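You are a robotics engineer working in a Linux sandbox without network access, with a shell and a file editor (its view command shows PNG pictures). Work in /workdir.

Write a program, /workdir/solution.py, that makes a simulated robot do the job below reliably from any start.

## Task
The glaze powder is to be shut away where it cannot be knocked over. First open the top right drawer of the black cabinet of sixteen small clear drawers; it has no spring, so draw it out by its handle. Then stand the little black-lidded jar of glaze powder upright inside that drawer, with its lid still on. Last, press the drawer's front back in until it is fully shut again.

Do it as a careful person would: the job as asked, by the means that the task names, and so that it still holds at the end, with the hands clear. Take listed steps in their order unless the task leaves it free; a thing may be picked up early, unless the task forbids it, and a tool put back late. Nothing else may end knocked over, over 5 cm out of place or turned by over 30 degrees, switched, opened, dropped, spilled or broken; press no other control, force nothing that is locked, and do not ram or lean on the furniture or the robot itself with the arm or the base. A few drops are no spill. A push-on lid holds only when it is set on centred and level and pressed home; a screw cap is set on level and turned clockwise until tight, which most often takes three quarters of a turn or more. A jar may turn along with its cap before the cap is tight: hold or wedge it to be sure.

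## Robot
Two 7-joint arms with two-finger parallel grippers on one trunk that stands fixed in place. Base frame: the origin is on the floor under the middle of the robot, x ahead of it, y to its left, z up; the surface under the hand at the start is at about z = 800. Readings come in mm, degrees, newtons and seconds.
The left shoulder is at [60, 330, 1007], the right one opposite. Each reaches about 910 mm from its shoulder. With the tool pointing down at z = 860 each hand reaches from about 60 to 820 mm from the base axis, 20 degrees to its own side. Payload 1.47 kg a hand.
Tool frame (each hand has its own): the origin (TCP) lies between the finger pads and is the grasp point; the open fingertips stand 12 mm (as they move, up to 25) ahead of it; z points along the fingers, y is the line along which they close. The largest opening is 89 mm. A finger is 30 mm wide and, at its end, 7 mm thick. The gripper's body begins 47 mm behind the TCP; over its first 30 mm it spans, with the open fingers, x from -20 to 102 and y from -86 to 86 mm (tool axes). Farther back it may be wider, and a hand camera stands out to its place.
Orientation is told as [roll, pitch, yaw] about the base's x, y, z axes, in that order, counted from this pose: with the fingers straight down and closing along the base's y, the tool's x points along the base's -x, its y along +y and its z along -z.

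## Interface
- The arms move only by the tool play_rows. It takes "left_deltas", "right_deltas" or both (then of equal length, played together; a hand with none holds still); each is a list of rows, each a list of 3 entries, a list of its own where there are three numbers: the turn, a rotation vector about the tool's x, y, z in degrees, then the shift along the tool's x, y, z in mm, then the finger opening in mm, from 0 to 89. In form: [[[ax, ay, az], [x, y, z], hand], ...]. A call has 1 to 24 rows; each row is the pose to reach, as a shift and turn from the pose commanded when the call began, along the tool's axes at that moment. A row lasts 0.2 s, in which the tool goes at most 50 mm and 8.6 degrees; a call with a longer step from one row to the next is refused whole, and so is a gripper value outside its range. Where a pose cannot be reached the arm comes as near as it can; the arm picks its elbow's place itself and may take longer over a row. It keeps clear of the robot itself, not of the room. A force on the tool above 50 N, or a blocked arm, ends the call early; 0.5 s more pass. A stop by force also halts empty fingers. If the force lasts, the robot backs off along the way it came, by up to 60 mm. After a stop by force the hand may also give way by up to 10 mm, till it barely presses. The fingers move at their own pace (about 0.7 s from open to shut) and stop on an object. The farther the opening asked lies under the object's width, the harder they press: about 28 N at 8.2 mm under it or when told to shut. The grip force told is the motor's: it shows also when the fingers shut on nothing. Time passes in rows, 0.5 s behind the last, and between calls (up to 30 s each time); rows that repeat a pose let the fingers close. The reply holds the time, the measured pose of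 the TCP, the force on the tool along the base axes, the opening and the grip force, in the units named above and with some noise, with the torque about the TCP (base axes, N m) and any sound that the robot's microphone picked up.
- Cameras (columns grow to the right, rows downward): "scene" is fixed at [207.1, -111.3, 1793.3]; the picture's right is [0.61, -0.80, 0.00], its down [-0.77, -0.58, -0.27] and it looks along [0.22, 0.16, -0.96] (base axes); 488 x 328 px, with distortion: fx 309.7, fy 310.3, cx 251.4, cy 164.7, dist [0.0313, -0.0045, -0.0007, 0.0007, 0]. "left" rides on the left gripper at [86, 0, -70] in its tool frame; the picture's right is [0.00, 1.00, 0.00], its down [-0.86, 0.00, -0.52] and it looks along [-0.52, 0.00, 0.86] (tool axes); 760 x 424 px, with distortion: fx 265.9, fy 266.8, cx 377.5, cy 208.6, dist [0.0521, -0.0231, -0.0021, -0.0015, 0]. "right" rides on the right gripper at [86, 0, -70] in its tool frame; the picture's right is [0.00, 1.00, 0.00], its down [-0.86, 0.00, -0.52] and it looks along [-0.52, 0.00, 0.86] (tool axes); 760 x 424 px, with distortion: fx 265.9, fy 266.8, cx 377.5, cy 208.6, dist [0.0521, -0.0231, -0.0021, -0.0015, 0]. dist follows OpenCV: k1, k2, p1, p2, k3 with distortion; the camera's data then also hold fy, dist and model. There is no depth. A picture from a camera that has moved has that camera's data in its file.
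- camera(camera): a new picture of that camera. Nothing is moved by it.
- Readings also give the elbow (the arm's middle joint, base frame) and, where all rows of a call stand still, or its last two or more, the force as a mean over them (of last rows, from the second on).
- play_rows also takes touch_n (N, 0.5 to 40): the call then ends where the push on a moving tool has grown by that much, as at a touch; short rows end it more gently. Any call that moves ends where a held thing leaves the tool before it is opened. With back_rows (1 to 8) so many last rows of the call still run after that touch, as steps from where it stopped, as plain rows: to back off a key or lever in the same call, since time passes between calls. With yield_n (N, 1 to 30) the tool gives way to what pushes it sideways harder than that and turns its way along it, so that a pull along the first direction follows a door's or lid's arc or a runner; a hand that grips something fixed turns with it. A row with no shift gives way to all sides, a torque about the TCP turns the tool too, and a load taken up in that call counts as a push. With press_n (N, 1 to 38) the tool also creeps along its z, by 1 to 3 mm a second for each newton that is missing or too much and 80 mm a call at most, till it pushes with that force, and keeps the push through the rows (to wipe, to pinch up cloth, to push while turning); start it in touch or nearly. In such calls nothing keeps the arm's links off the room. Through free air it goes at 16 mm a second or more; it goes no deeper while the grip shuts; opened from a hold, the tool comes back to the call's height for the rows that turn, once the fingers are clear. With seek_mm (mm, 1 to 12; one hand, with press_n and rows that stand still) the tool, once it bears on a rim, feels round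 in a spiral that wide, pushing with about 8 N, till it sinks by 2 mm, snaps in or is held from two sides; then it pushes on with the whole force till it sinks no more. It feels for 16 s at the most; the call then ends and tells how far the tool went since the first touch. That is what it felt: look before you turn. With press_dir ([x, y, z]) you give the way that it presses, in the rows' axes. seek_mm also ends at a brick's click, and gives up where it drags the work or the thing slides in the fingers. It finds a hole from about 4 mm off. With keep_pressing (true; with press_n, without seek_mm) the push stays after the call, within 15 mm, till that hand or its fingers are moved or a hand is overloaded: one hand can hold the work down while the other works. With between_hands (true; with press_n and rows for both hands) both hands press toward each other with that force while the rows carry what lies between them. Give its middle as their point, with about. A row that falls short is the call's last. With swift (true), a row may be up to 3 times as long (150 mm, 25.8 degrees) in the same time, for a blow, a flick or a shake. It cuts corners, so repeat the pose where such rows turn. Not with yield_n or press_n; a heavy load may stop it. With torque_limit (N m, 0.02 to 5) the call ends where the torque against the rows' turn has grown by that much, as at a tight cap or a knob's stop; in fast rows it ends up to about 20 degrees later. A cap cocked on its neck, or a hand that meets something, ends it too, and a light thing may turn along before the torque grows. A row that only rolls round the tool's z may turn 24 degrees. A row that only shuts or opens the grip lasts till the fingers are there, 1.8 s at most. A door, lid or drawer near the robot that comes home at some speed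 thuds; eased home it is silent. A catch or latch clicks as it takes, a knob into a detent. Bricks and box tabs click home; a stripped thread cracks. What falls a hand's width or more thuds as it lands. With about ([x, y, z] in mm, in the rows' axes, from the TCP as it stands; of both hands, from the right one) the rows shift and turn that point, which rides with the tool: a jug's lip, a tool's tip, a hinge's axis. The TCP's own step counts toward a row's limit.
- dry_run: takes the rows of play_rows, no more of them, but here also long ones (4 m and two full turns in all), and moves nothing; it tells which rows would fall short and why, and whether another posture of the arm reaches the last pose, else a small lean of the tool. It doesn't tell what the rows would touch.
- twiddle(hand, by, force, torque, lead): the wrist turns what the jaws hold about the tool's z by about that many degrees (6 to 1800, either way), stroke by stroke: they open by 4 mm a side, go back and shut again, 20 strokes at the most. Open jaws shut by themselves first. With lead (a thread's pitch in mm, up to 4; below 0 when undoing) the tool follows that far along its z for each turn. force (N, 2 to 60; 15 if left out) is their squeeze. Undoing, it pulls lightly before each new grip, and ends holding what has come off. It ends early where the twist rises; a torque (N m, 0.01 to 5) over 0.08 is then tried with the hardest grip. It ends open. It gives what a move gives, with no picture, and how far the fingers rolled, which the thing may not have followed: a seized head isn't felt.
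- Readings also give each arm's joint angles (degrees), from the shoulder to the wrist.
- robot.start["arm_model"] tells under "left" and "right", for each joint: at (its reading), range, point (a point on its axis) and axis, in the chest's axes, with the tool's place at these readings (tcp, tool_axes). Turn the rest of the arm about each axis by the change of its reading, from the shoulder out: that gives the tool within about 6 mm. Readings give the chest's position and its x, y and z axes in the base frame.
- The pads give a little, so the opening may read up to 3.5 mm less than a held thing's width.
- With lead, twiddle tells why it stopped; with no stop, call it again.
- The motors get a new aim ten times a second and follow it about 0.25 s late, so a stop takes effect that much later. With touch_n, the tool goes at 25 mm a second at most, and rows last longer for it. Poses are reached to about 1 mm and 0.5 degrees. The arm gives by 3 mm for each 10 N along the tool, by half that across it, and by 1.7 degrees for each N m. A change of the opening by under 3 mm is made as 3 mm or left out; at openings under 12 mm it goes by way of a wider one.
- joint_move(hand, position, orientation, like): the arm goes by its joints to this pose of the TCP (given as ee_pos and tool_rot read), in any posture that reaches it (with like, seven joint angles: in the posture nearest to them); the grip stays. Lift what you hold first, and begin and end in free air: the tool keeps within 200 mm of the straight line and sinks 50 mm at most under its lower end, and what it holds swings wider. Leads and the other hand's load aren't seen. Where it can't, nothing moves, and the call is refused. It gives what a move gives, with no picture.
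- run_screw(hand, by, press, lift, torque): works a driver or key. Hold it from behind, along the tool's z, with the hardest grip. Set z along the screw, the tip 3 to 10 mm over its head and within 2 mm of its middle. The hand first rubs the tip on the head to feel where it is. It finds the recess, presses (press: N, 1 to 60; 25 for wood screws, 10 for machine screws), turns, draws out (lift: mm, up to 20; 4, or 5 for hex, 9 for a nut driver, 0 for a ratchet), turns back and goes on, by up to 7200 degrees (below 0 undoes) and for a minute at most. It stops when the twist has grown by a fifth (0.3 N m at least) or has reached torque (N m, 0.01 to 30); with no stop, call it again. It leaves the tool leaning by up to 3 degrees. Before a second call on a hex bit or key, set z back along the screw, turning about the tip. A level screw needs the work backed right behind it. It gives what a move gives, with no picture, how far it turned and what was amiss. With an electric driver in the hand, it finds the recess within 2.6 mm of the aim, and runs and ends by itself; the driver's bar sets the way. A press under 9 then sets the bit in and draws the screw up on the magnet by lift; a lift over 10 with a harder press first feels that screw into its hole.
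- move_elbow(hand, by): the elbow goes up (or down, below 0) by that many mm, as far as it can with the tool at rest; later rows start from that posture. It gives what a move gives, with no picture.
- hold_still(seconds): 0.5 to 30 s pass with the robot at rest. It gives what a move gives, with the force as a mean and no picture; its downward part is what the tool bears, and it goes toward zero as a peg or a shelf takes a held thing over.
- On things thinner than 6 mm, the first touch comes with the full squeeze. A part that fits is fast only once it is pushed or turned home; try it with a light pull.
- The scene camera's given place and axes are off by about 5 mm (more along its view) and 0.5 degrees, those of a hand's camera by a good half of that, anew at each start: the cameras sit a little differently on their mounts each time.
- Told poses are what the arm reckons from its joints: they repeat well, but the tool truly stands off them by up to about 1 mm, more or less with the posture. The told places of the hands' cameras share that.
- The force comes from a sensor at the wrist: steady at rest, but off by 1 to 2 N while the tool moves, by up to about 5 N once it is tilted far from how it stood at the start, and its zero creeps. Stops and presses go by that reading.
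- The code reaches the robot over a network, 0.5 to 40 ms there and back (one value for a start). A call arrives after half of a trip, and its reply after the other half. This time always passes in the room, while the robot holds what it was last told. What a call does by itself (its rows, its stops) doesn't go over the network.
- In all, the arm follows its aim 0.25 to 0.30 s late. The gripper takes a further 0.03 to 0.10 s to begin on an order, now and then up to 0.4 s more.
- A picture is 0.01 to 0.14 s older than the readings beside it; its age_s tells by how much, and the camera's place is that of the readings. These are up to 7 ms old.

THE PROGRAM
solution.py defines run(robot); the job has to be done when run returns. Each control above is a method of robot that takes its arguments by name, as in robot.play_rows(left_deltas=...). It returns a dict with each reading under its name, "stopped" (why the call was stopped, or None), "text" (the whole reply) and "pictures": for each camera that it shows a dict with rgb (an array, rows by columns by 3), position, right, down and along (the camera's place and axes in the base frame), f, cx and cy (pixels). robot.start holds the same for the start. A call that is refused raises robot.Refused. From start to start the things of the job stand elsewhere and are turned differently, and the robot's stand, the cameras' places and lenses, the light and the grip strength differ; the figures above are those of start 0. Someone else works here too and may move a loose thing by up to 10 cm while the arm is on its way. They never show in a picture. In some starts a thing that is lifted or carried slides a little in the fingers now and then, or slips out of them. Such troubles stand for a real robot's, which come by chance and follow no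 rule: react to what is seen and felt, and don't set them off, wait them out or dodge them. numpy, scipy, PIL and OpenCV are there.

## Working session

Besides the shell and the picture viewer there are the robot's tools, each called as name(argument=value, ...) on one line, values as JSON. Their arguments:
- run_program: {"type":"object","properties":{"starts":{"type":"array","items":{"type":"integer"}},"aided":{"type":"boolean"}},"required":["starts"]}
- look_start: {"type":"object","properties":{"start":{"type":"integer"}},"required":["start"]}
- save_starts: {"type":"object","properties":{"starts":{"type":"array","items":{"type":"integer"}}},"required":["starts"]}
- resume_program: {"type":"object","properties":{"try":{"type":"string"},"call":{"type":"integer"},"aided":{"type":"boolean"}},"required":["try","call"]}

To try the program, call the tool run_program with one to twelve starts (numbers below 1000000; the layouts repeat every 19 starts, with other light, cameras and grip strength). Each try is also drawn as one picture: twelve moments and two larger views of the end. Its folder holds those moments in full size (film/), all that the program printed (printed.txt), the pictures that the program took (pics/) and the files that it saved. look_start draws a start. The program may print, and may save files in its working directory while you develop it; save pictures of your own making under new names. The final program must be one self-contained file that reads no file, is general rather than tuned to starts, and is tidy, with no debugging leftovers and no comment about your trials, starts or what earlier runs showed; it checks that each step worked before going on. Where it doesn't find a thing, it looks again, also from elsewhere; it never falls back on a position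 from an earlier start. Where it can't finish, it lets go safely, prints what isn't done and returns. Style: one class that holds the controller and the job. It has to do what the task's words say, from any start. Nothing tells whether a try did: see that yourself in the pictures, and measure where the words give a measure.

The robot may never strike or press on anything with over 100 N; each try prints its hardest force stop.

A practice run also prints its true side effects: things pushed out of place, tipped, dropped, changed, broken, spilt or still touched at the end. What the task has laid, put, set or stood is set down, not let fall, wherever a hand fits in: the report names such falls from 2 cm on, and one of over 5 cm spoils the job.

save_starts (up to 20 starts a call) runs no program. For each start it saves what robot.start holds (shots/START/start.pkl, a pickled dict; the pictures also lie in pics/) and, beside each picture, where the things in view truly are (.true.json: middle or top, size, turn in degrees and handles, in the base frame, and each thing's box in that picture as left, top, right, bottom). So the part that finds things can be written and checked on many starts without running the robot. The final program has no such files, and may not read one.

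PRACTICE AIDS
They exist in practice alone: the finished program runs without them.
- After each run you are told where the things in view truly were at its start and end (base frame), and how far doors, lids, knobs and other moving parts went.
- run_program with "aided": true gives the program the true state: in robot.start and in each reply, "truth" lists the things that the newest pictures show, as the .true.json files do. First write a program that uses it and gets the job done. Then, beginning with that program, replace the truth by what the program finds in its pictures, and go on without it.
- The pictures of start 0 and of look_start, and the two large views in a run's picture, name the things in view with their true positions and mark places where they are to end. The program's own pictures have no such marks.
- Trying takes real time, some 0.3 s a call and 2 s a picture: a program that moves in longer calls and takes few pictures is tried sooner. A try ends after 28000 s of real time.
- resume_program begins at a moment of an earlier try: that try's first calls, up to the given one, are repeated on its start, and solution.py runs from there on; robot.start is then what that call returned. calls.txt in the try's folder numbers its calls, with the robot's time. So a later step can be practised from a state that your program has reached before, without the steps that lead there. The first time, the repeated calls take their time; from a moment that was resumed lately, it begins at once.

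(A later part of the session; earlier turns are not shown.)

View /tmp/z.png

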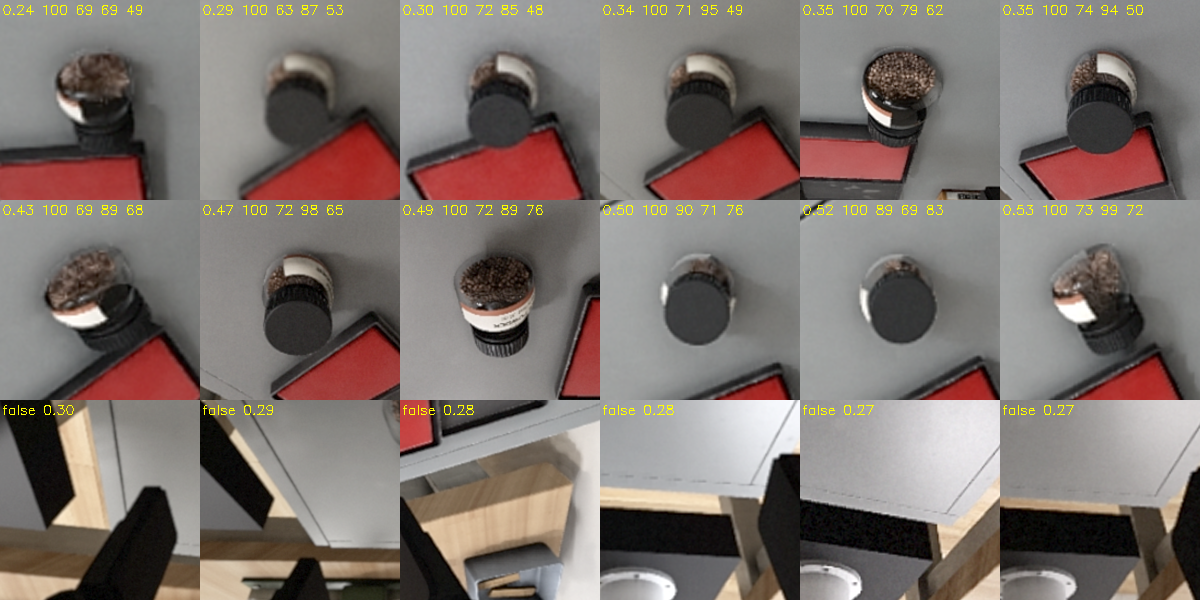

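```bash
cd /workdir; ls; ls dev runs; wc -l dev/*.py; cat dev/core.py
```

```text
dev
pics
runs
shots
solution.py
start0
dev:
base.py
collect.py
core.py
core_v1.py
data.py
geo.py
kin.py
mont.py
off.py
t1.py
t2.py
t3.py
topple.py
vis.py
vm.py
wrap.py

runs:
002_start0
003_start18
004_start1
004_start10
004_start11
004_start12
004_start2
004_start5
005_start3
005_start4
005_start6
005_start7
006_start13
006_start14
006_start15
006_start16
006_start17
006_start3
006_start4
006_start7
006_start8
006_start9
007_start101
007_start202
007_start303
007_start32
007_start404
007_start505
007_start606
007_start707
007_start808
007_start909
008_start8
009_start14
009_start18
009_start6
010_start15
010_start16
010_start3
010_start6
010_start8
   31 dev/base.py
   46 dev/collect.py
  614 dev/core.py
  493 dev/core_v1.py
   27 dev/data.py
   20 dev/geo.py
   10 dev/kin.py
   12 dev/mont.py
    7 dev/off.py
   42 dev/t1.py
   27 dev/t2.py
   63 dev/t3.py
   38 dev/topple.py
  125 dev/vis.py
   10 dev/vm.py
   33 dev/wrap.py
 1598 total
"""Open the cabinet's top right drawer, stand the glaze jar in it and shut it again.

Lengths are in mm and angles in degrees, in the robot's base frame unless said otherwise.
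"""
from itertools import product

import cv2
import numpy as np
from scipy import ndimage, optimize
from scipy.spatial.transform import Rotation

UP = np.array([0.0, 0.0, 1.0])


class GlazeJarJob:
    """The right hand does the job; the left one is moved out of its way."""

    # The robot.
    SHOULDER = np.array([60.0, -330.0, 1007.0])
    WRIST_REACH = 605.0
    LEFT_REST = np.array([450.0, 250.0, 1290.0])
    OPEN = 89.0
    FINGER_HALF_WIDTH = 15.0

    # The cabinet. Its own frame has x into it, y to the left and z up, and its
    # origin in the middle of the frame's window round the top right drawer.
    TABLE_Z = 800.0
    TOP_ROW_HEIGHT = 258.0
    COLUMN, ROW = 97.0, 73.0
    WINDOW = (87.0, 63.0)
    FRONT_X = -4.0
    TAB_Z, TAB_WIDTH = 5.0, 56.0
    FLOOR_Z, RIM_Z = -27.0, 33.0
    PULL, FULL_TRAVEL = 120.0, 125.0

    # The jar; heights count from its foot. It tapers, so that it lies with its lid sloping down.
    JAR_HEIGHT, LID_MIDDLE, LID_RADIUS = 51.0, 44.5, 18.5
    LYING_SLOPE, LYING_FOOT_HEIGHT = 4.7, 22.5
    SQUEEZE = 20.0

    def __init__(self, robot):
        self.robot = robot
        self.state = robot.start
        self.opening = {hand: self.OPEN for hand in ("left", "right")}
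        self.camera_shift = {}
        self.origin = self.yaw = self.shut_x = self.jar = None

    # ---------------------------------------------------------------- geometry

    @staticmethod
    def turn(roll=0.0, pitch=0.0, yaw=0.0):
        return Rotation.from_euler("xyz", [roll, pitch, yaw], degrees=True).as_matrix()

    def tool(self, roll=0.0, pitch=0.0, yaw=0.0):
        """The tool's axes, as columns, for an orientation as the robot tells it."""
        return self.turn(roll, pitch, yaw) @ np.diag([-1.0, 1.0, -1.0])

    def pose(self, hand="right"):
        return np.array(self.state[hand + "_ee_pos"]), self.tool(*self.state[hand + "_tool_rot"])

    def from_cabinet(self, point):
        return self.origin + self.turn(yaw=self.yaw) @ np.asarray(point, float)

    def to_cabinet(self, points):
        return (points - self.origin) @ self.turn(yaw=self.yaw)

    @staticmethod
    def tip_reach(width):
        """How far the fingertips, which swing on links, stand ahead of the TCP."""
        return np.sqrt(55.0 ** 2 - (width / 2 - 9.0) ** 2) - 30.0

    def finger_corner(self, axes, width):
        """From the TCP to the corner of the fingers that leads when the tool leans forward."""
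        return axes @ [-self.FINGER_HALF_WIDTH, 0.0, self.tip_reach(width)]

    def wrist_distance(self, position, axes):
        flange = position - 247.0 * axes[:, 2] - self.SHOULDER
        along = flange @ axes[:, 2]
        across = np.sqrt(flange @ flange - along ** 2)
        return np.hypot(along, across - 76.0)

    def least_pitch(self, position, flattest=0.0):
        """The smallest forward lean with which the arm easily reaches a place at the cabinet."""
        for pitch in np.arange(flattest, -46.0, -1.0):
            if self.wrist_distance(position, self.tool(0, pitch, self.yaw)) < self.WRIST_REACH:
                return pitch
        raise RuntimeError("the drawer is out of reach")

    def clears_cabinet(self, position, axes):
        """Whether the hand and wrist stay off the cabinet and its open drawer in a pose."""
        slices = ((0, -15, 15, 58), (-50, -20, 102, 86), (-100, -45, 102, 86), (-170, -55, 55, 55), (-240, -60, 60, 60))
        hand = np.array([[x, y, z] for z, back, front, side in slices
                         for x in np.linspace(back, front, 4) for y in np.linspace(-side, side, 4)])
        x, y, z = self.to_cabinet(position + hand @ axes.T).T
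        in_cabinet = (x > -35) & (y > -65) & (z < 55)
        in_drawer = (x > -155) & (np.abs(y) < 55) & (np.abs(z) < 45)
        return not np.any(in_cabinet | in_drawer)

    # ------------------------------------------------------------------ motion

    def step_to(self, position, axes, hand="right"):
        """The turn and the shift, in the tool's axes, that lead to a pose; None keeps that part as it is."""
        here, facing = self.pose(hand)
        spin = np.zeros(3) if axes is None else Rotation.from_matrix(facing.T @ axes).as_rotvec(degrees=True)
        return spin, np.zeros(3) if position is None else facing.T @ (position - here)

    def reaches(self, poses):
        rows = [[spin.tolist(), shift.tolist(), self.OPEN] for spin, shift in (self.step_to(*pose) for pose in poses)]
        return "every row is in reach" in self.robot.dry_run(right_deltas=rows)["text"]

    def move(self, position=None, axes=None, width=None, speed=200.0, hand="right", rest=1, **options):
        """Go straight to a pose. Returns why the move was stopped, or None."""
        if width is not None:
            self.opening[hand] = float(min(width, self.OPEN))
        rows_left = np.inf
        while True:
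            spin, shift = self.step_to(position, axes, hand)
            count = int(max(np.linalg.norm(shift) / (0.2 * speed), np.linalg.norm(spin) / 7.0)) + 1
            if count >= rows_left:
                return "the arm gets no farther"
            shares = np.minimum(np.arange(1, count + rest + 1) / count, 1.0)[:24]
            rows = [[(spin * share).tolist(), (shift * share).tolist(), self.opening[hand]] for share in shares]
            self.state = self.robot.play_rows(**{hand + "_deltas": rows}, **options)
            if self.state["stopped"] or shares[-1] == 1.0:
                return self.state["stopped"]
            rows_left = count

    def travel(self, position, axes=None, width=None, speed=200.0, hand="right"):
        """A move through free air, which has to arrive."""
        for _ in range(2):
            stopped = self.move(position, axes, width, speed, hand)
            if stopped:
                raise RuntimeError(f"a move was stopped ({stopped})")
            if np.linalg.norm(self.pose(hand)[0] - position) < 4.0:
                return
        raise RuntimeError(f"the {hand} hand does not reach {np.round(position).tolist()}")

    def fingers(self, width, **options):
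        self.move(width=width, rest=3, **options)
        return self.state["right_width"]

    def feel(self, position, force, speed=20.0):
        """Move slowly toward a place; tells whether something was touched on the way."""
        return self.move(position, speed=speed, touch_n=force) is not None

    # ----------------------------------------------------------------- pictures

    def make_view(self, picture, hand):
        view = dict(picture)
        view["tcp"], view["axes"] = self.pose(hand)
        view["width"] = self.state[hand + "_width"]
        view["grey"] = picture["rgb"].max(axis=2).astype(np.float32)
        view["white"] = np.log(picture["rgb"].min(axis=2).astype(np.float32) + 10)
        if hand not in self.camera_shift:
            self.camera_shift[hand] = self.mount_error(view)
        view["position"] = view["position"] + view["axes"] @ self.camera_shift[hand]
        return view

    def look(self, hand="right"):
        return self.make_view(self.robot.camera(camera=hand)["pictures"][hand], hand)

    @staticmethod
    def project(view, points):
        """Rows and columns at which points are seen."""
        offset = points - view["position"]
        depth = np.maximum(offset @ view["along"], 1e-3)
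        x, y = offset @ view["right"] / depth, offset @ view["down"] / depth
        k1, k2, p1, p2, k3 = view["dist"]
        r = x * x + y * y
        gain = np.where(r < 2.7, 1 + r * (k1 + r * (k2 + r * k3)), 1e3)
        u = x * gain + 2 * p1 * x * y + p2 * (r + 2 * x * x)
        v = y * gain + p1 * (r + 2 * y * y) + 2 * p2 * x * y
        return np.stack([view["fy"] * v + view["cy"], view["f"] * u + view["cx"]])

    def sample(self, view, image, points):
        return ndimage.map_coordinates(image, self.project(view, points), order=1, cval=np.nan)

    def fit_edges(self, view, image, edges, guess, steps, blurs, cap=1e3):
        """Fit a model to an image; edges(parameters) gives edge points and their way to the brighter side.

        Returns the parameters and the mean contrast across the edges, of which none counts for more than cap.
        """
        def cost(parameters):
            points, normals = edges(parameters)
            reach = normals * np.linalg.norm(points - view["position"], axis=1, keepdims=True) * blur / view["f"]
            rise = self.sample(view, blurred, points + reach) - self.sample(view, blurred, points - reach)
            return -cap * np.nansum(np.tanh(rise / cap)) / len(points)

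        best = np.array(guess, float)
        for blur in blurs:
            blurred = cv2.GaussianBlur(image, (0, 0), blur)
            simplex = np.vstack([best, best + np.diag(steps) * blur])
            result = optimize.minimize(cost, best, method="Nelder-Mead",
                                       options={"initial_simplex": simplex, "xatol": 0.03, "fatol": 0.005})
            best = result.x
        return best, -result.fun

    def mount_error(self, view):
        """How far the camera sits off its told place, in the tool's axes, from the fingertips' outlines."""
        half, tip = view["width"] / 2, self.tip_reach(view["width"])
        points, normals = [], []
        for side in (-1, 1):
            for t in np.linspace(0, 1, 8):
                points += [[15, side * (half + 6.5), tip - 6 - 9 * t], [14.5, side * (half + 2 + 3 * t), tip - 1],
                           [9 - 18 * t, side * half, tip], [-15, side * half, tip - 7 - 30 * t]]
                normals += [[0, side, 0], [0.7, 0, 0.7], [0, -side, 0], [0, -side, 0]]
        axes = view["axes"]
        points, normals = view["tcp"] + np.array(points) @ axes.T, np.array(normals) @ axes.T
        shift, contrast = self.fit_edges(view, view["grey"], lambda s: (points - axes @ s, normals),
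                                         np.zeros(3), [0.7] * 3, blurs=(6.0, 3.0, 1.2))
        return shift if contrast > 15 and np.linalg.norm(shift) < 15 else np.zeros(3)

    # ------------------------------------------------------- seeing the cabinet

    def search_cabinet(self, views):
        """Try upright planes for four by four bright windows between dark bars."""
        per_column = 20
        across = np.arange(-150, 150) * self.COLUMN / per_column
        depths = np.arange(300.0, 900.0, 5.0)
        top_row = self.TABLE_Z + self.TOP_ROW_HEIGHT
        heights = top_row + self.ROW * (0.5 - np.arange(9) / 2)
        grid = np.stack(np.broadcast_arrays(depths[:, None, None], across, heights[:, None]), axis=-1)
        best_score, best = 0.0, None
        for yaw in np.arange(-40.0, 41.0, 2.0):
            axes, scores = self.turn(yaw=yaw), 0.0
            for view in views:
                light = np.log(self.sample(view, view["grey"], grid @ axes.T) + 10)
                smooth = ndimage.uniform_filter1d(np.nan_to_num(light, nan=3.5), 11, axis=2)
                bars = np.stack([smooth[:, :-1:2], smooth[:, 2::2]]
                                + [np.roll(light[:, 1::2], side * per_column // 2, axis=2) for side in (-1, 1)])
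                contrast = smooth[:, 1::2] - (bars.mean(axis=0) + bars.max(axis=0)) / 2
                columns = np.nan_to_num(contrast.clip(0, 0.8)).mean(axis=1)
                scores = scores + sum(np.roll(columns, -k * per_column, axis=1) for k in range(4)) / 4 / len(views)
            i, j = np.unravel_index(scores.argmax(), scores.shape)
            if scores[i, j] > best_score:
                best_score, best = scores[i, j], np.append(axes @ [depths[i], across[j], top_row], yaw)
        return best if best_score > 0.4 else None

    def fit_cabinet(self, view, guess):
        """Refine the cabinet's [x, y, z, yaw] on the windows' edges; None if they are not there."""
        width, height = self.WINDOW
        points, normals = [], []
        for y in np.arange(4) * self.COLUMN:
            for z in np.arange(4) * -self.ROW:
                for side in (-1, 1):
                    for t in np.linspace(-0.35, 0.35, 5):
                        points += [[0, y + side * width / 2, z + t * height], [0, y + t * width, z + side * height / 2]]
                        normals += [[0, -side, 0], [0, 0, -side]]
        points, normals = np.array(points), np.array(normals)

        def edges(pose):
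            axes = self.turn(yaw=pose[3])
            return pose[:3] + points @ axes.T, normals @ axes.T

        pose, contrast = self.fit_edges(view, view["grey"], edges, guess, [1.0, 1.0, 1.0, 0.3], blurs=(3.0, 1.0))
        return pose if contrast > 12 and np.abs(pose - guess).max() < 20 else None

    # ----------------------------------------------------------- seeing the jar

    def finger_mask(self, view):
        """An image that is 0, but not a number where the hand's own fingers are."""
        half, tip = view["width"] / 2, self.tip_reach(view["width"])
        mask = np.zeros(view["grey"].shape, np.uint8)
        for side in (-1, 1):
            for ys, zs in (((-2, 13), (2, -40)), ((-2, 30), (-35, -56)), ((5, 48), (-50, -70))):
                box = np.array([[x, side * (half + y), tip + z] for x in (-17, 17) for y in ys for z in zs])
                pixels = self.project(view, view["tcp"] + box @ view["axes"].T)[::-1].T
                cv2.fillConvexPoly(mask, cv2.convexHull(pixels.clip(-2000, 2000).astype(np.int32)), 1)
        return np.where(mask, np.nan, 0.0)

    @staticmethod
    def outward(view, feet, axis, angles):
        """Directions square to the jar's axis, at angles from the side that faces the camera."""
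        beside = np.cross(axis, view["position"] - feet)
        beside /= np.linalg.norm(beside, axis=-1, keepdims=True) + 1e-9
        angles = np.radians(angles).reshape((-1,) + (1,) * feet.ndim)
        return np.cos(angles) * np.cross(beside, axis) + np.sin(angles) * beside
< truncated lines 362-397 >
...      def placed(change):
            turned = self.turn(yaw=change[2]) @ axis
            return foot + np.append(change[:2], 0) + 25 * (axis - turned), turned

        toward = self.outward(view, foot, UP, [0])[0]
        fits = [self.fit_edges(view, view["white"], lambda change: self.jar_edges(view, *placed(change)),
                               step * toward, [1.0, 1.0, 3.0], blurs=(2.0, 1.0), cap=0.5) for step in (-7, 0, 7)]
        change, contrast = max(fits, key=lambda fit: fit[1])
        return (*placed(change), contrast / 0.5)

    def find_jar(self, view, middle, radius, lying=False):
        """The jar's foot and axis if it is seen within a radius of a place, on a surface at that height."""
        steps = np.arange(-radius, radius + 1, 3.0)
        feet = middle + np.stack(np.broadcast_arrays(steps[:, None], steps, 0.0), axis=-1).reshape(-1, 3)
        axes = [UP]
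        if lying:
            feet += self.LYING_FOOT_HEIGHT * UP
            axes = [self.turn(0, self.LYING_SLOPE, heading)[:, 0] for heading in range(0, 360, 20)]
        guesses = []
        for axis in axes:
            scores = self.jar_scores(view, feet, axis)
            guesses.append((scores.max(), feet[scores.argmax()], axis))
        for score, foot, axis in sorted(guesses, key=lambda guess: -guess[0])[:3]:
            foot, axis, match = self.fit_jar(view, foot, axis)
            self.note("jar", foot, axis, score, match)
            if score > 0.3 and match > 0.58:
                return foot, axis
        return None

    def note(self, *words):
        pass

    # ---------------------------------------------------------------- the survey

    def survey(self):
        views = [self.make_view(self.state["pictures"][hand], hand) for hand in ("left", "right")]
        pose = self.search_cabinet(views)
        seen = self.find_jar(views[1], np.array([500.0, -100.0, self.TABLE_Z]), 400)
        if seen:
            self.jar = seen[0]
        self.travel(self.LEFT_REST, self.tool(yaw=10), hand="left")
        for y in (-60.0, -250.0, 60.0):
            if pose is not None:
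                break
            self.travel(np.array([380.0, y, 1220.0]), self.tool(pitch=-20))
            pose = self.search_cabinet([self.look()])
        if pose is None:
            raise RuntimeError("the cabinet was not found")
        self.origin, self.yaw = pose[:3], pose[3]

    def measure_cabinet(self):
        """Look at the top right drawer from close by."""
        for offset in ([-100, 0, 35], [-130, 25, 60], [-130, -25, 20]):
            self.travel(self.from_cabinet(offset), self.tool(0, -30, self.yaw), self.OPEN)
            pose = self.fit_cabinet(self.look(), np.append(self.origin, self.yaw))
            self.note("cabinet", pose)
            if pose is not None:
                self.origin, self.yaw = pose[:3], pose[3]
                return
        raise RuntimeError("the drawers were not made out from close by")

    # ---------------------------------------------------------------- the drawer

    def front_axes(self):
        """The tool's axes for work on the drawer's front."""
        return self.tool(0, self.least_pitch(self.from_cabinet([-25, 0, 40]), flattest=-28.0), self.yaw)

    def before_front(self, depth, height, width):
        """Where the TCP is when the fingers' leading corner is at a depth and height of the drawer's middle."""
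        return self.from_cabinet([depth, 0, height]) - self.finger_corner(self.front_axes(), width)

    def feel_front(self, depth, height, force, speed):
        """Move the fingers in toward a depth; tells the depth at which they met resistance, or None."""
        width = self.opening["right"]
        if not self.feel(self.before_front(depth, height, width), force, speed):
            return None
        return self.to_cabinet(self.pose()[0] + self.finger_corner(self.front_axes(), width))[0]

    def holds_handle(self):
        return abs(self.state["right_width"] - self.TAB_WIDTH) < 4

    def open_drawer(self):
        """Feel where the shut front is, take the handle, a flat tab, by its two ends and draw it out."""
        width, height = self.TAB_WIDTH + 16, self.TAB_Z - 3
        for _ in range(3):
            self.measure_cabinet()
            inward = self.turn(yaw=self.yaw)[:, 0]
            self.travel(self.before_front(self.FRONT_X - 26, height, width), self.front_axes(), width)
            self.shut_x = self.feel_front(self.FRONT_X + 10, height, force=3.5, speed=12)
            self.note("shut_x", self.shut_x)
            if self.shut_x is None or abs(self.shut_x - self.FRONT_X) > 8:
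                continue
            self.travel(self.pose()[0] - 4 * inward)
            self.fingers(self.TAB_WIDTH - 16, yield_n=2)
            start = self.pose()[0]
            if self.holds_handle():
                self.origin = self.from_cabinet([0, self.to_cabinet(start)[1], 0])
                self.move(start - self.PULL * inward, speed=35, yield_n=5)
            drawn = self.holds_handle() and (start - self.pose()[0]) @ inward > self.PULL - 8
            self.fingers(width)
            if drawn:
                self.travel(self.pose()[0] - 25 * inward + 15 * UP, speed=80)
                self.travel(self.pose()[0] + 80 * UP)
                return
            self.feel_front(self.shut_x, height, force=5, speed=20)
        raise RuntimeError("the drawer did not come out")

    def shut_drawer(self):
        """Press the front, above the handle, with shut fingers until it is back where it was."""
        height = self.TAB_Z + 17
        out = self.shut_x - self.FULL_TRAVEL
        self.travel(self.from_cabinet([out - 55, 0, self.RIM_Z + 60]), self.front_axes(), 0)
        self.travel(self.before_front(out - 15, height, 0), speed=80)
        self.feel_front(self.shut_x - 10, height, force=8, speed=25)
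        for force in (5, 8, 10):
            depth = self.feel_front(self.shut_x + 8, height, force, speed=10)
            self.note("depth", depth)
            if depth is not None and depth > self.shut_x - 1.5:
                self.travel(self.from_cabinet([-130, 0, 70]))
                return
        raise RuntimeError("the drawer does not go fully home")

    # ------------------------------------------------------------------- the jar

    def spot(self):
        """Where the jar's foot is to stand in the open drawer."""
        return self.from_cabinet([self.shut_x - self.PULL + 50, 0, self.FLOOR_Z])

    def hover(self):
        """Where the TCP carries the jar clear over the drawer's rim."""
        return self.spot() + (self.RIM_Z - self.FLOOR_Z + 30 + self.JAR_HEIGHT) * UP

    def lane(self, place, height):
        """The nearest place, at a height, at which the hand rises and sinks clear of the open drawer."""
        x, y, _ = self.to_cabinet(place)
        return np.append(self.from_cabinet([min(x, -90), min(y, -190), 0])[:2], height)

    def easy_yaw(self, place):
        """The yaw at which the wrist has room to turn both ways over a place."""
        x, y, _ = place - self.SHOULDER
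        return np.degrees(np.arctan2(y, x)) - 40

    def go_over_table(self, place, height):
        """Bring the empty hand, pointing down, to the lane near a place."""
        here = self.pose()[0]
        level = max(here[2], self.TABLE_Z + 130)
        aim = self.lane(place, self.TABLE_Z + height)
        self.travel(np.append(here[:2], level))
        self.travel(self.lane(here, level), width=self.OPEN)
        self.travel(aim, self.tool(yaw=self.easy_yaw(aim)))

    def locate_jar(self):
        """Look from over the jar's last place, then from elsewhere; returns its foot and axis."""
        places = [self.from_cabinet([x, y, 0]) for x, y in ((-180, -300), (-300, -190), (-90, -190), (-300, -380))]
        for place in places if self.jar is None else [self.jar] + places:
            self.go_over_table(place, 260)
            view = self.look()
            below = np.append(view["tcp"][:2], self.TABLE_Z)
            seen = self.find_jar(view, below, 300) or self.find_jar(view, below, 240, lying=True)
            if seen:
                return seen
        raise RuntimeError("the jar was not found")

    def holds_jar(self):
        return self.opening["right"] == self.SQUEEZE and 28 < self.state["right_width"] < 47

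    def pick_axes(self):
        """Axes for gripping the standing jar, with the lean that the hand will need at the drawer."""
        for change in (0, -30, 30, -60, -90):
            axes = self.tool(0, self.least_pitch(self.hover()), self.easy_yaw(self.jar) + change)
            if all(self.clears_cabinet(self.jar + height * UP, axes) for height in (self.JAR_HEIGHT, 100, 150)):
                return axes
        raise RuntimeError("the jar stands where the hand has no room")

    def pick_jar(self):
        """Close in on the standing jar, looking again at every step, and grip its lid."""
        for height in (130, 85):
            self.travel(self.jar + height * UP, self.pick_axes())
            seen = self.find_jar(self.look(), self.jar, 130)
            if not seen:
                return False
            moved, self.jar = np.linalg.norm(seen[0] - self.jar), seen[0]
            if moved > 10:
                return False
        if self.feel(self.jar + self.JAR_HEIGHT * UP, force=4, speed=25):
            return False
        foot, _, match = self.fit_jar(self.look(), self.jar)
        self.note("last", foot, match)
        if match < 0.45 or np.linalg.norm(foot - self.jar) > 7:
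            return False
        self.fingers(self.SQUEEZE)
        return self.holds_jar()

    def set_down(self, surface):
        """Lower the held jar until the surface at that height bears it; tells whether it got there."""
        aim = np.append(self.pose()[0][:2], surface + 35)
        for _ in range(4):
            before = self.pose()[0][2]
            self.feel(aim, force=4, speed=22)
            level = self.pose()[0][2]
            if level < surface + self.JAR_HEIGHT + 6 or before - level < 2:
                break
        self.note("set", level - surface)
        return level < surface + self.JAR_HEIGHT + 25

    def carry_jar(self):
        """Carry the held jar round the drawer and stand it in there; ends early if the jar slips out."""
        axes = self.tool(0, self.least_pitch(self.hover()), self.yaw)
        path = ((self.pose()[0] + 45 * UP, None, 50), (self.lane(self.jar, self.TABLE_Z + 150), axes, 120),
                (self.lane(self.jar, self.hover()[2]), axes, 150), (self.hover(), axes, 150))
        for position, facing, speed in path:
            stopped = self.move(position, facing, speed=speed)
            if not self.holds_jar():
                return
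            if stopped or np.linalg.norm(self.pose()[0] - position) > 5:
                raise RuntimeError("the way to the drawer is blocked")
        if not self.set_down(self.spot()[2]) and self.holds_jar():
            raise RuntimeError("the jar does not get down to the drawer's floor")
        self.fingers(self.state["right_width"] + 9)

    def stands_in_drawer(self):
        """If the hand is at the drawer, look down into it for the upright jar."""
        if np.linalg.norm(self.pose()[0] - self.hover()) > 120:
            return False
        self.travel(np.append(self.pose()[0][:2], self.hover()[2]), speed=60)
        for offset in ([0, 0, -20], [-25, 0, 20]):
            self.travel(self.hover() + self.turn(yaw=self.yaw) @ offset, width=self.OPEN)
            seen = self.find_jar(self.look(), self.spot(), 48)
            if seen:
                x, y, _ = self.to_cabinet(seen[0]) - self.to_cabinet(self.spot())
                if x > -35 and abs(y) < 26:
                    return True
        return False

    def plan_righting(self, foot, axis):
        """Poses over the lying jar, at its lid, and with it tipped up, that the arm can take."""
        lid, heading = foot + self.LID_MIDDLE * axis, np.degrees(np.arctan2(axis[1], axis[0]))
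        ways = ((heading + 180, -25, 50), (heading, 30, -45), (heading + 180, -5, 68))
        for swing, (yaw, first, last) in product((0, -45, 45, -90, 90), ways):
            grip, tipped = self.tool(0, first, yaw), self.tool(0, last, yaw + swing)
            poses = [(lid - 16 * axes[:, 2] + lift * UP, axes)
                     for axes, lift in ((grip, 80), (grip, 0), (tipped, 80), (tipped, 20))]
            if all(self.clears_cabinet(*pose) for pose in poses) and self.reaches(poses):
                self.note("righting", heading, yaw, first, last, swing)
                return poses[:3]
        raise RuntimeError("the toppled jar lies where the hand cannot right it")

    def right_jar(self, foot, axis):
        """Take a toppled jar by its lid, tip it most of the way up and let it settle on its foot."""
        over, at_lid, tipped = self.plan_righting(foot, axis)
        self.travel(*over, width=70)
        if not self.feel(at_lid[0], force=4, speed=25):
            self.fingers(self.SQUEEZE)
        if self.holds_jar() and not self.move(*over, speed=60) and not self.move(*tipped):
            self.set_down(self.TABLE_Z)
            self.fingers(70)
            self.travel(*tipped, speed=60)
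        if self.holds_jar():
            raise RuntimeError("the toppled jar could not be tipped up")
        self.travel(*over)

    def stow_jar(self):
        for _ in range(8):
            foot, axis = self.locate_jar()
            self.jar = np.append(foot[:2], self.TABLE_Z)
            if axis[2] < 0.5:
                self.right_jar(foot, axis)
            elif self.pick_jar():
                self.carry_jar()
                if self.stands_in_drawer():
                    return
            self.robot.hold_still(seconds=1)
        raise RuntimeError("the jar could not be brought into the drawer")

    # ------------------------------------------------------------------- the job

    def let_go(self):
        """Set a held jar down on what is under it, loosen the grip and draw the hand back."""
        try:
            if self.holds_jar():
                self.set_down(self.TABLE_Z)
            self.fingers(self.state["right_width"] + 10)
            position, axes = self.pose()
            self.move(position - 70 * axes[:, 2], speed=50)
        except self.robot.Refused as error:
            print(f"The hand could not be drawn clear: {error}")

    def run(self):
        steps = [("find the cabinet", self.survey), ("open the drawer", self.open_drawer),
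                 ("stand the jar in the drawer", self.stow_jar), ("shut the drawer", self.shut_drawer)]
        for done, (_, step) in enumerate(steps):
            try:
                step()
            except (RuntimeError, self.robot.Refused) as error:
                self.let_go()
                print(f"Not done: {', '.join(name for name, _ in steps[done:])}; {error}.")
                return
        print("Done: the jar stands in the shut drawer.")


def run(robot):
    GlazeJarJob(robot).run()
```

```bash
cd /workdir; cat dev/t3.py; cat dev/data.py; cat dev/off.py; cat dev/wrap.py; cat dev/topple.py; cat dev/t2.py; cat dev/vm.py
```

```text
import sys; sys.path.insert(0,'/workdir/dev')
from data import *
from multiprocessing import Pool
UP=core.UP
class J(core.GlazeJarJob):
    def maps(self,view):
        rgb=np.log(cv2.GaussianBlur(view['rgb'].astype(np.float32),(0,0),1.0)+10)
        mask=self.finger_mask(view)
        view['light']=rgb.max(axis=2)+mask
        warm=rgb[...,0]-rgb[...,2]
        view['warm']=warm+mask
    def outline(self,view,feet,axis,gap):
        """points gap outside the lid's and the body's outline"""
        top=self.top_side(view,feet,axis)[...,None]
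        def ring(r,h,angles): return feet+h*axis+r*self.outward(view,feet,axis,angles)
        lid=np.concatenate([ring((18.3+0.8*gap)*top,50.5+0.7*gap,np.arange(105,256,25)),ring(18.3+gap,48,[-85,85]),ring(18.3+gap,41,[-85,85])])
        body=np.concatenate([ring(20+gap,18,[-80,80]),ring(22+gap,7,[-80,80]),ring((20+0.8*gap)*top,2-0.7*gap,np.arange(-50,51,25))])
        return lid,body
    def jar_scores(self,view,feet,axis,parts=False):
        def ring(r,h,angles): return feet+h*axis+r*self.outward(view,feet,axis,angles)
        L=lambda p:self.sample(view,view['light'],p); W=lambda p:self.sample(view,view['warm'],p)
        top=self.top_side(view,feet,axis)[...,None]
        lid=np.concatenate([ring(13*top,48,np.arange(90,271,45)),ring(15,46,[-80,-40,0,40,80]),ring(17,41,[-60,-20,20,60])])
        body=np.concatenate([ring(19,11,[-60,-30,0,30,60]),ring(18,20,[-45,-15,15,45])])
        ol,ob=self.outline(view,feet,axis,4.0); out=np.concatenate([ol,ob])
        lo,wo=L(out),W(out)
        ground=np.nanmedian(lo,axis=0); cast=np.nanmedian(wo,axis=0)
        dark=np.sort(L(lid),axis=0)[-3:].mean(axis=0)
        black=1-((np.abs(W(lid)-cast).mean(axis=0)-0.1)/0.2).clip(0,1)
        rim=np.nan_to_num(((L(ol)-dark)/0.8).clip(0,1),nan=0.3).mean(axis=0)
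        lb,wb=L(body)-ground,W(body)-cast
        filled=(np.maximum(np.abs(lb)/0.5*(lb>0),wb/0.15)*(wb<0.7)).clip(0,1).mean(axis=0)
        plain=np.nan_to_num((1.3-np.abs(lo-ground)/0.6-np.abs(wo-cast)/0.2).clip(0,1),nan=0.3).mean(axis=0)
        if parts: return np.nan_to_num([black,rim,filled,plain])
        return np.nan_to_num(black*rim*filled*plain)
def hyp(j,v,middle,radius):
    steps=np.arange(-radius,radius+1,3.); g=middle+np.stack(np.broadcast_arrays(steps[:,None],steps,0.),-1).reshape(-1,3)
    thr=np.nanmedian(j.sample(v,v['light'],g))-0.4
    out=[]
    for axis,h in [(UP,44.5)]+[(j.turn(0,4.7,k)[:,0],18.8) for k in range(0,360,15)]:
        lids=g+h*UP; feet=lids[j.sample(v,v['light'],lids)<thr]-44.5*axis
        if len(feet): out.append((feet,axis,j.jar_scores(v,feet,axis)))
    return out
def one(f):
    import warnings; warnings.simplefilter('ignore')
    d=load(f)
    if d is None: return None
    j,v,ft,a=d; j.__class__=J; j.maps(v); c=ft+24*a
    base=np.append(c[:2],800 if c[2]<900 else 1031)
    t=w=fa=0; bp=None; fp=None
    for feet,axis,s in hyp(j,v,base+[1,1,0],200):
        dist=np.linalg.norm(feet+24*axis-c,axis=1); good=(dist<9)&(axis@a>0.9); near=(dist<50)&((axis@a<0.7)); far=dist>=50
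        if good.any() and s[good].max()>t: t=s[good].max(); bp=j.jar_scores(v,feet[good][[s[good].argmax()]],axis,True)[:,0]
        if near.any(): w=max(w,s[near].max())
        if far.any() and s[far].max()>fa: fa=s[far].max(); fp=feet[far][s[far].argmax()]
    return f,a[2]>.5,v['tcp'][2]-base[2],t,w,fa,bp,base[2],v['axes'][:,1],fp
if __name__=='__main__':
    R_=[x for x in Pool(2).map(one,files()[::int(sys.argv[1])]) if x]
    pickle.dump(R_,open('/tmp/r.pkl','wb'))
    for st in(True,False):
      for lo,hi,dr in((0,60,0),(60,100,0),(100,200,0),(200,400,0),(0,400,1)):
        r=np.array([x[3:6] for x in R_ if x[1]==st and lo<x[2]<=hi and (x[7]>900)==dr and (not st or hi>200 or x[8][1]>.5)])
        if len(r): print(st,hi,dr,len(r),'true min %.2f p10 %.2f med %.2f | wrongpose max %.2f wins %d | false max %.2f wins %d'%(r[:,0].min(),np.percentile(r[:,0],10),np.median(r[:,0]),r[:,1].max(),(r[:,1]>r[:,0]).sum(),r[:,2].max(),(r[:,2]>r[:,0]).sum()))
import sys,json; sys.path.insert(0,'/workdir/dev')
from off import *
def truth_pose(p):
    T=p['truth']; J=T['glaze powder jar']; c=np.array(J['centre'])
    if J['tilt']<3: a=core.UP
    elif J['tilt']>85 and 'lid' in T and abs(np.linalg.norm(np.array(T['lid']['centre'])-c)-21)<2 and T['lid']['centre'][2]<825:
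        a=np.array(T['lid']['centre'])-c; a[2]=0; a=a/np.linalg.norm(a)*0.9966; a[2]=-0.082
    else: return None
    return c-24*a,a
def files():
    return sorted(glob.glob('/workdir/runs/010_start*/v*.pkl'))+sorted(glob.glob('/workdir/runs/009_start*/v*.pkl'))+sorted(glob.glob('/workdir/runs/006_start*/v0[0123]*.pkl'))
def load(f):
    j,v,p=view_of(f)
    if not p['truth'] or p['cam']!='right' or v['width']<44: return None
    t=truth_pose(p)
    if t is None: return None
    q=j.project(v,t[0]+24*t[1])
    if not(15<q[0]<380 and 20<q[1]<740) or np.linalg.norm(v['tcp'][:2]-t[0][:2])>200: return None
    return j,v,t[0],t[1]
def crop(j,v,c,size=150,half=50):
    q=j.project(v,c); s=half*v['f']/((c-v['position'])@v['along'])
    M=np.array([[size/2/s,0,size/2-q[1]*size/2/s],[0,size/2/s,size/2-q[0]*size/2/s]])
    return cv2.warpAffine((255*(v['rgb'][:,:,::-1]/255)**0.7).astype(np.uint8),M,(size,size),flags=cv2.INTER_CUBIC),M
def sheet(ims,n=10):
    ims=list(ims)
    while len(ims)%n: ims.append(0*ims[0])
    cv2.imwrite('/tmp/z.png',np.vstack([np.hstack(ims[i:i+n]) for i in range(0,len(ims),n)]))
import sys,pickle,glob,numpy as np,cv2
sys.path.insert(0,'/workdir/dev')
import core
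class R: start=None
def view_of(f):
    p=pickle.load(open(f,'rb')); j=core.GlazeJarJob(R); j.state=p['state']; j.camera_shift=dict(p['shift'])
    return j,j.make_view(p['pic'],p['cam']),p


import pickle as _pk, sys as _sys
class _Log:
    def __init__(s, robot):
        s._r=robot; s.start=robot.start; s.Refused=robot.Refused; s.f=open('log.txt','w'); s.n=0; s.T={}; s.job=None
        s.last=robot.start
    def w(s,*a):
        s.f.write(' '.join(str(np.round(x,2).tolist()) if isinstance(x,(np.ndarray,float,np.floating)) else str(x) for x in a)+'\n'); s.f.flush()
    def __getattr__(s,name):
        fn=getattr(s._r,name)
        def call(**kw):
            s.n+=1; l=fn(**kw)
            fr=_sys._getframe(1); names=[]
            while fr and len(names)<4:
                if fr.f_code.co_name not in('play','move','run','<module>'): names.append(f'{fr.f_code.co_name}')
                if fr.f_code.co_name=='run': break
                fr=fr.f_back
            for t in l.get('truth',[]): s.T[t['name']]=t
            tr=''
            if 'glaze powder jar' in s.T:
                j=s.T['glaze powder jar']; tr=f"| J {j['centre']} {j['tilt']} D {s.T['top right parts cabinet drawer']['now']}"
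            if name=='camera':
                _pk.dump(dict(pic=l['pictures'][kw['camera']],cam=kw['camera'],state={k:v for k,v in s.last.items() if k not in('pictures',)},shift=s.job.camera_shift,truth=s.T),open(f'v{s.n:03d}.pkl','wb'))
                s.w(s.n,'CAM',kw['camera'],'<'.join(names),tr)
            elif 'right_ee_pos' in l:
                s.last=l; h='left' if 'left_deltas' in kw else 'right'
                s.w(s.n,'<'.join(names),l['time'],l[h+'_ee_pos'],l[h+'_tool_rot'],'F',l[h+'_force'],'w',l[h+'_width'],'q',[round(q) for q in l[h+'_joint angles']],tr,('STOP '+l['stopped'][8:130]) if l['stopped'] else '',('HEARD '+str(l['heard'])) if 'heard' in l else '',[k for k in l if 'leant' in k or 'short' in k] or '')
            else: s.w(s.n,name,l['text'][:300])
            return l
        return call
def run(robot):
    lg=_Log(robot); job=GlazeJarJob(lg); lg.job=job; job.note=lambda *a: lg.w('   note',*a); job.run()

class _Topple(GlazeJarJob):
    """dev only: lays the jar down at chosen headings, then lets the real recovery work"""
    HEADINGS=[0,90,180,270]
    def true_pose(s):
        T=s.robot.T; c=np.array(T['glaze powder jar']['centre']); l=np.array(T['lid']['centre']); a=l-c
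        return c,a/np.linalg.norm(a)
    def lay(s,heading):
        foot,axis=s.locate_jar(); s.jar=foot; home=s.home=getattr(s,'home',foot+[15,0,0])
        az=s.easy_yaw(foot)+40
        ax=s.tool(0,-25,az-90); s.travel(foot+120*UP,ax,89); s.feel(foot+51*UP,4,25); s.fingers(20)
        s.travel(foot+100*UP); s.travel(home+100*UP,s.tool(0,50,az-90))
        s.feel(home+20*UP,3,25); s.fingers(80); s.travel(s.pose()[0]+80*UP); s.robot.hold_still(seconds=1.5)
        s.travel(home+130*UP,s.tool(0,0,az-90)); s.look(); c,a=s.true_pose(); h=np.degrees(np.arctan2(a[1],a[0]))
        d=(heading-h+180)%360-180
        y0=min((h+k*180 for k in range(-4,4)),key=lambda y:abs(y+d/2-(az-150)))
        def yawto(p,y_from,y_to):
            n=int(abs(y_to-y_from)//80)+1
            for k in range(1,n+1): s.travel(p,s.tool(0,0,y_from+(y_to-y_from)*k/n))
        g=c+a*12; g[2]=800
        yawto(g+100*UP,az-90,y0); s.feel(g+31*UP,4,25); s.fingers(20); s.travel(g+70*UP,speed=60)
        yawto(home+70*UP,y0,y0+d); s.feel(home+20*UP,3,20); s.fingers(80); s.travel(home+130*UP); yawto(home+130*UP,y0+d,az-40)
        s.jar=home
    def stow_jar(s):
        for h in s.HEADINGS:
            s.lay(h); s.note('=== laid',h)
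            for k in range(2):
                foot,axis=s.locate_jar()
                if axis[2]>0.5: break
                s.note('=== seen lying',foot+24*axis,axis,'truth',*s.true_pose())
                try: s.right_jar(foot,axis)
                except RuntimeError as e:
                    s.note('=== FAILED',e); raise
            s.look(); s.note('=== after',s.robot.T['glaze powder jar'])
        GlazeJarJob.stow_jar(s)
def run(robot):
    lg=_Log(robot); job=_Topple(lg); lg.job=job; job.note=lambda *a: lg.w('   note',*a)
    job.HEADINGS=[h+int(robot.start['right_ee_pos'][0]*10)%90 for h in job.HEADINGS]; job.run()
import sys,json; sys.path.insert(0,'/workdir/dev')
from off import *
from multiprocessing import Pool
def one(f):
    if f.endswith('start.pkl'):
        st=pickle.load(open(f,'rb')); j=core.GlazeJarJob(R); j.state=st
        T=json.load(open(glob.glob(f[:-9]+'pics/*scene.true.json')[0])); T=T if isinstance(T,list) else T.get('things',T.get('truth'))
        c=np.array([t for t in T if t['name']=='glaze powder jar'][0]['centre']); v=j.make_view(st['pictures']['right'],'right'); key=999
    else:
        j,v,p=view_of(f); c=np.array(p['truth']['glaze powder jar']['centre'])
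        if v['tcp'][1]>-100 and abs(c[2]-1055)>2: return None
        key=int(round((v['tcp'][2]-c[2]+24)/20)*20)
    foot=c-[0,0,24]
    steps=np.arange(-300,301,3.); feet=foot+[1,1,0]+np.stack(np.broadcast_arrays(steps[:,None],steps,0.),-1).reshape(-1,3)
    s=j.jar_scores(v,feet,core.UP); d=np.linalg.norm(feet-foot,axis=1)
    ft,_,m=j.fit_jar(v,feet[d<15][s[d<15].argmax()]); out=[key,s[d<15].max(),m,np.linalg.norm(ft-foot)]
    s=s*(d>30); fs=[]
    for k in range(3):
        i=s.argmax(); q,_,m=j.fit_jar(v,feet[i])
        if np.linalg.norm(q-foot)>10: fs.append((s[i],m))
        s=s*(np.linalg.norm(feet-feet[i],axis=1)>25)
    fs=np.array(fs+[(0,0)]); return out+[fs[:,0].max(),fs[:,1].max(),(fs[:,0]*fs[:,1]).max()]
if __name__=='__main__':
    fs=sorted(glob.glob('/workdir/runs/006_start*/v0[0123]*.pkl'))+sorted(glob.glob('/workdir/shots/*/start.pkl'))
    r=np.array([x for x in Pool(4).map(one,fs) if x])
    for k in np.unique(r[:,0]):
        a=r[r[:,0]==k]; print(k,len(a),'true score>=%.2f match>=%.2f prod>=%.2f err<=%.1f | false score<=%.2f match<=%.2f prod<=%.2f'%(a[:,1].min(),a[:,2].min(),(a[:,1]*a[:,2]).min(),a[:,3].max(),*a[:,4:].max(0)))
import sys,pickle,numpy as np,cv2
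d=sys.argv[1]; ims=[]
for n in sys.argv[2:]:
    p=pickle.load(open(f'{d}/v{int(n):03d}.pkl','rb'))
    im=p['pic']['rgb'][:,:,::-1].copy()
    im=cv2.resize(im,(760,int(760*im.shape[0]/im.shape[1])))
    im=np.pad(im,((0,max(0,424-im.shape[0])),(0,0),(0,0)))[:424]
    cv2.putText(im,n,(5,20),0,0.7,(0,0,255),2); ims.append(im)
if len(ims)%2: ims.append(0*ims[0])
cv2.imwrite('/tmp/z.png',np.vstack([np.hstack(ims[i:i+2]) for i in range(0,len(ims),2)]))
```

```bash
cd /workdir; sed -n 250,345p dev/core.py; nproc
```

```text
        def edges(pose):
            axes = self.turn(yaw=pose[3])
            return pose[:3] + points @ axes.T, normals @ axes.T

        pose, contrast = self.fit_edges(view, view["grey"], edges, guess, [1.0, 1.0, 1.0, 0.3], blurs=(3.0, 1.0))
        return pose if contrast > 12 and np.abs(pose - guess).max() < 20 else None

    # ----------------------------------------------------------- seeing the jar

    def finger_mask(self, view):
        """An image that is 0, but not a number where the hand's own fingers are."""
        half, tip = view["width"] / 2, self.tip_reach(view["width"])
        mask = np.zeros(view["grey"].shape, np.uint8)
        for side in (-1, 1):
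            for ys, zs in (((-2, 13), (2, -40)), ((-2, 30), (-35, -56)), ((5, 48), (-50, -70))):
                box = np.array([[x, side * (half + y), tip + z] for x in (-17, 17) for y in ys for z in zs])
                pixels = self.project(view, view["tcp"] + box @ view["axes"].T)[::-1].T
                cv2.fillConvexPoly(mask, cv2.convexHull(pixels.clip(-2000, 2000).astype(np.int32)), 1)
        return np.where(mask, np.nan, 0.0)

    @staticmethod
    def outward(view, feet, axis, angles):
        """Directions square to the jar's axis, at angles from the side that faces the camera."""
        beside = np.cross(axis, view["position"] - feet)
        beside /= np.linalg.norm(beside, axis=-1, keepdims=True) + 1e-9
        angles = np.radians(angles).reshape((-1,) + (1,) * feet.ndim)
        return np.cos(angles) * np.cross(beside, axis) + np.sin(angles) * beside

    def top_side(self, view, feet, axis):
        """1 where the camera sees the lid's top, so that its far rim is the outline; else -1."""
        return np.where((view["position"] - feet) @ axis > self.JAR_HEIGHT, 1.0, -1.0)

    def jar_scores(self, view, feet, axis):
        """How much the picture looks like a dark lid next to a white label for each foot place, 0 to 1."""
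        mask = self.finger_mask(view)
        light, white = np.log(view["grey"] + 10) + mask, view["white"] + mask

        def ring(image, radius, height, angles):
            return self.sample(view, image, feet + height * axis + radius * self.outward(view, feet, axis, angles))

        front = np.arange(-60, 61, 20)
        lid = np.vstack([ring(light, 12, 48, np.arange(0, 360, 45)), ring(light, 17, 43, [-70, -35, 0, 35, 70])])
        dark = np.sort(lid, axis=0)[-3:].mean(axis=0)
        label = np.max([ring(white, radius, height, front) for radius, height in ((21, 13), (20, 17), (19, 21))], axis=0)
        past_lid = ring(light, 23 * self.top_side(view, feet, axis)[:, None], 54, np.arange(75, 286, 30))
        round_lid = np.nan_to_num((past_lid - dark).clip(0, 1)).mean(axis=0)
        stands_out = np.nan_to_num((label - ring(white, 30, -3, front)).clip(0, 0.3)).mean(axis=0)
        return np.nan_to_num(round_lid * (label - dark).clip(0, 1.8).mean(axis=0) / 1.8 * (0.7 + stands_out))

    def jar_edges(self, view, foot, axis):
        """The label's two borders and the lid's outline, with the way to the brighter side of each."""
        near = self.outward(view, foot, axis, np.linspace(-60, 60, 12))
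        rim = self.outward(view, foot, axis, np.linspace(100, 260, 12)) * self.top_side(view, foot, axis)
        sides = self.outward(view, foot, axis, np.repeat([-82.0, 82.0], 3))
        points = foot + np.vstack([18.7 * near + 24 * axis, 21.7 * near + 10 * axis, 18.3 * rim + 50.5 * axis,
                                   18.3 * sides + np.outer([42, 45, 48] * 2, axis)])
        sight = points - view["position"]
        normals = np.cross(sight, np.cross(np.vstack([near - axis, axis - near, rim + axis, sides]), sight))
        return points, normals / np.linalg.norm(normals, axis=1, keepdims=True)

    def fit_jar(self, view, foot, axis=UP):
        """Refine the jar's foot and axis on its surface; also tells, from 0 to 1, how well its edges show."""
        def placed(change):
            turned = self.turn(yaw=change[2]) @ axis
            return foot + np.append(change[:2], 0) + 25 * (axis - turned), turned

        toward = self.outward(view, foot, UP, [0])[0]
        fits = [self.fit_edges(view, view["white"], lambda change: self.jar_edges(view, *placed(change)),
                               step * toward, [1.0, 1.0, 3.0], blurs=(2.0, 1.0), cap=0.5) for step in (-7, 0, 7)]
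        change, contrast = max(fits, key=lambda fit: fit[1])
        return (*placed(change), contrast / 0.5)

    def find_jar(self, view, middle, radius, lying=False):
        """The jar's foot and axis if it is seen within a radius of a place, on a surface at that height."""
        steps = np.arange(-radius, radius + 1, 3.0)
        feet = middle + np.stack(np.broadcast_arrays(steps[:, None], steps, 0.0), axis=-1).reshape(-1, 3)
        axes = [UP]
        if lying:
            feet += self.LYING_FOOT_HEIGHT * UP
            axes = [self.turn(0, self.LYING_SLOPE, heading)[:, 0] for heading in range(0, 360, 20)]
        guesses = []
        for axis in axes:
            scores = self.jar_scores(view, feet, axis)
            guesses.append((scores.max(), feet[scores.argmax()], axis))
        for score, foot, axis in sorted(guesses, key=lambda guess: -guess[0])[:3]:
            foot, axis, match = self.fit_jar(view, foot, axis)
            self.note("jar", foot, axis, score, match)
            if score > 0.3 and match > 0.58:
                return foot, axis
        return None

    def note(self, *words):
        pass

    # ---------------------------------------------------------------- the survey
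2
```

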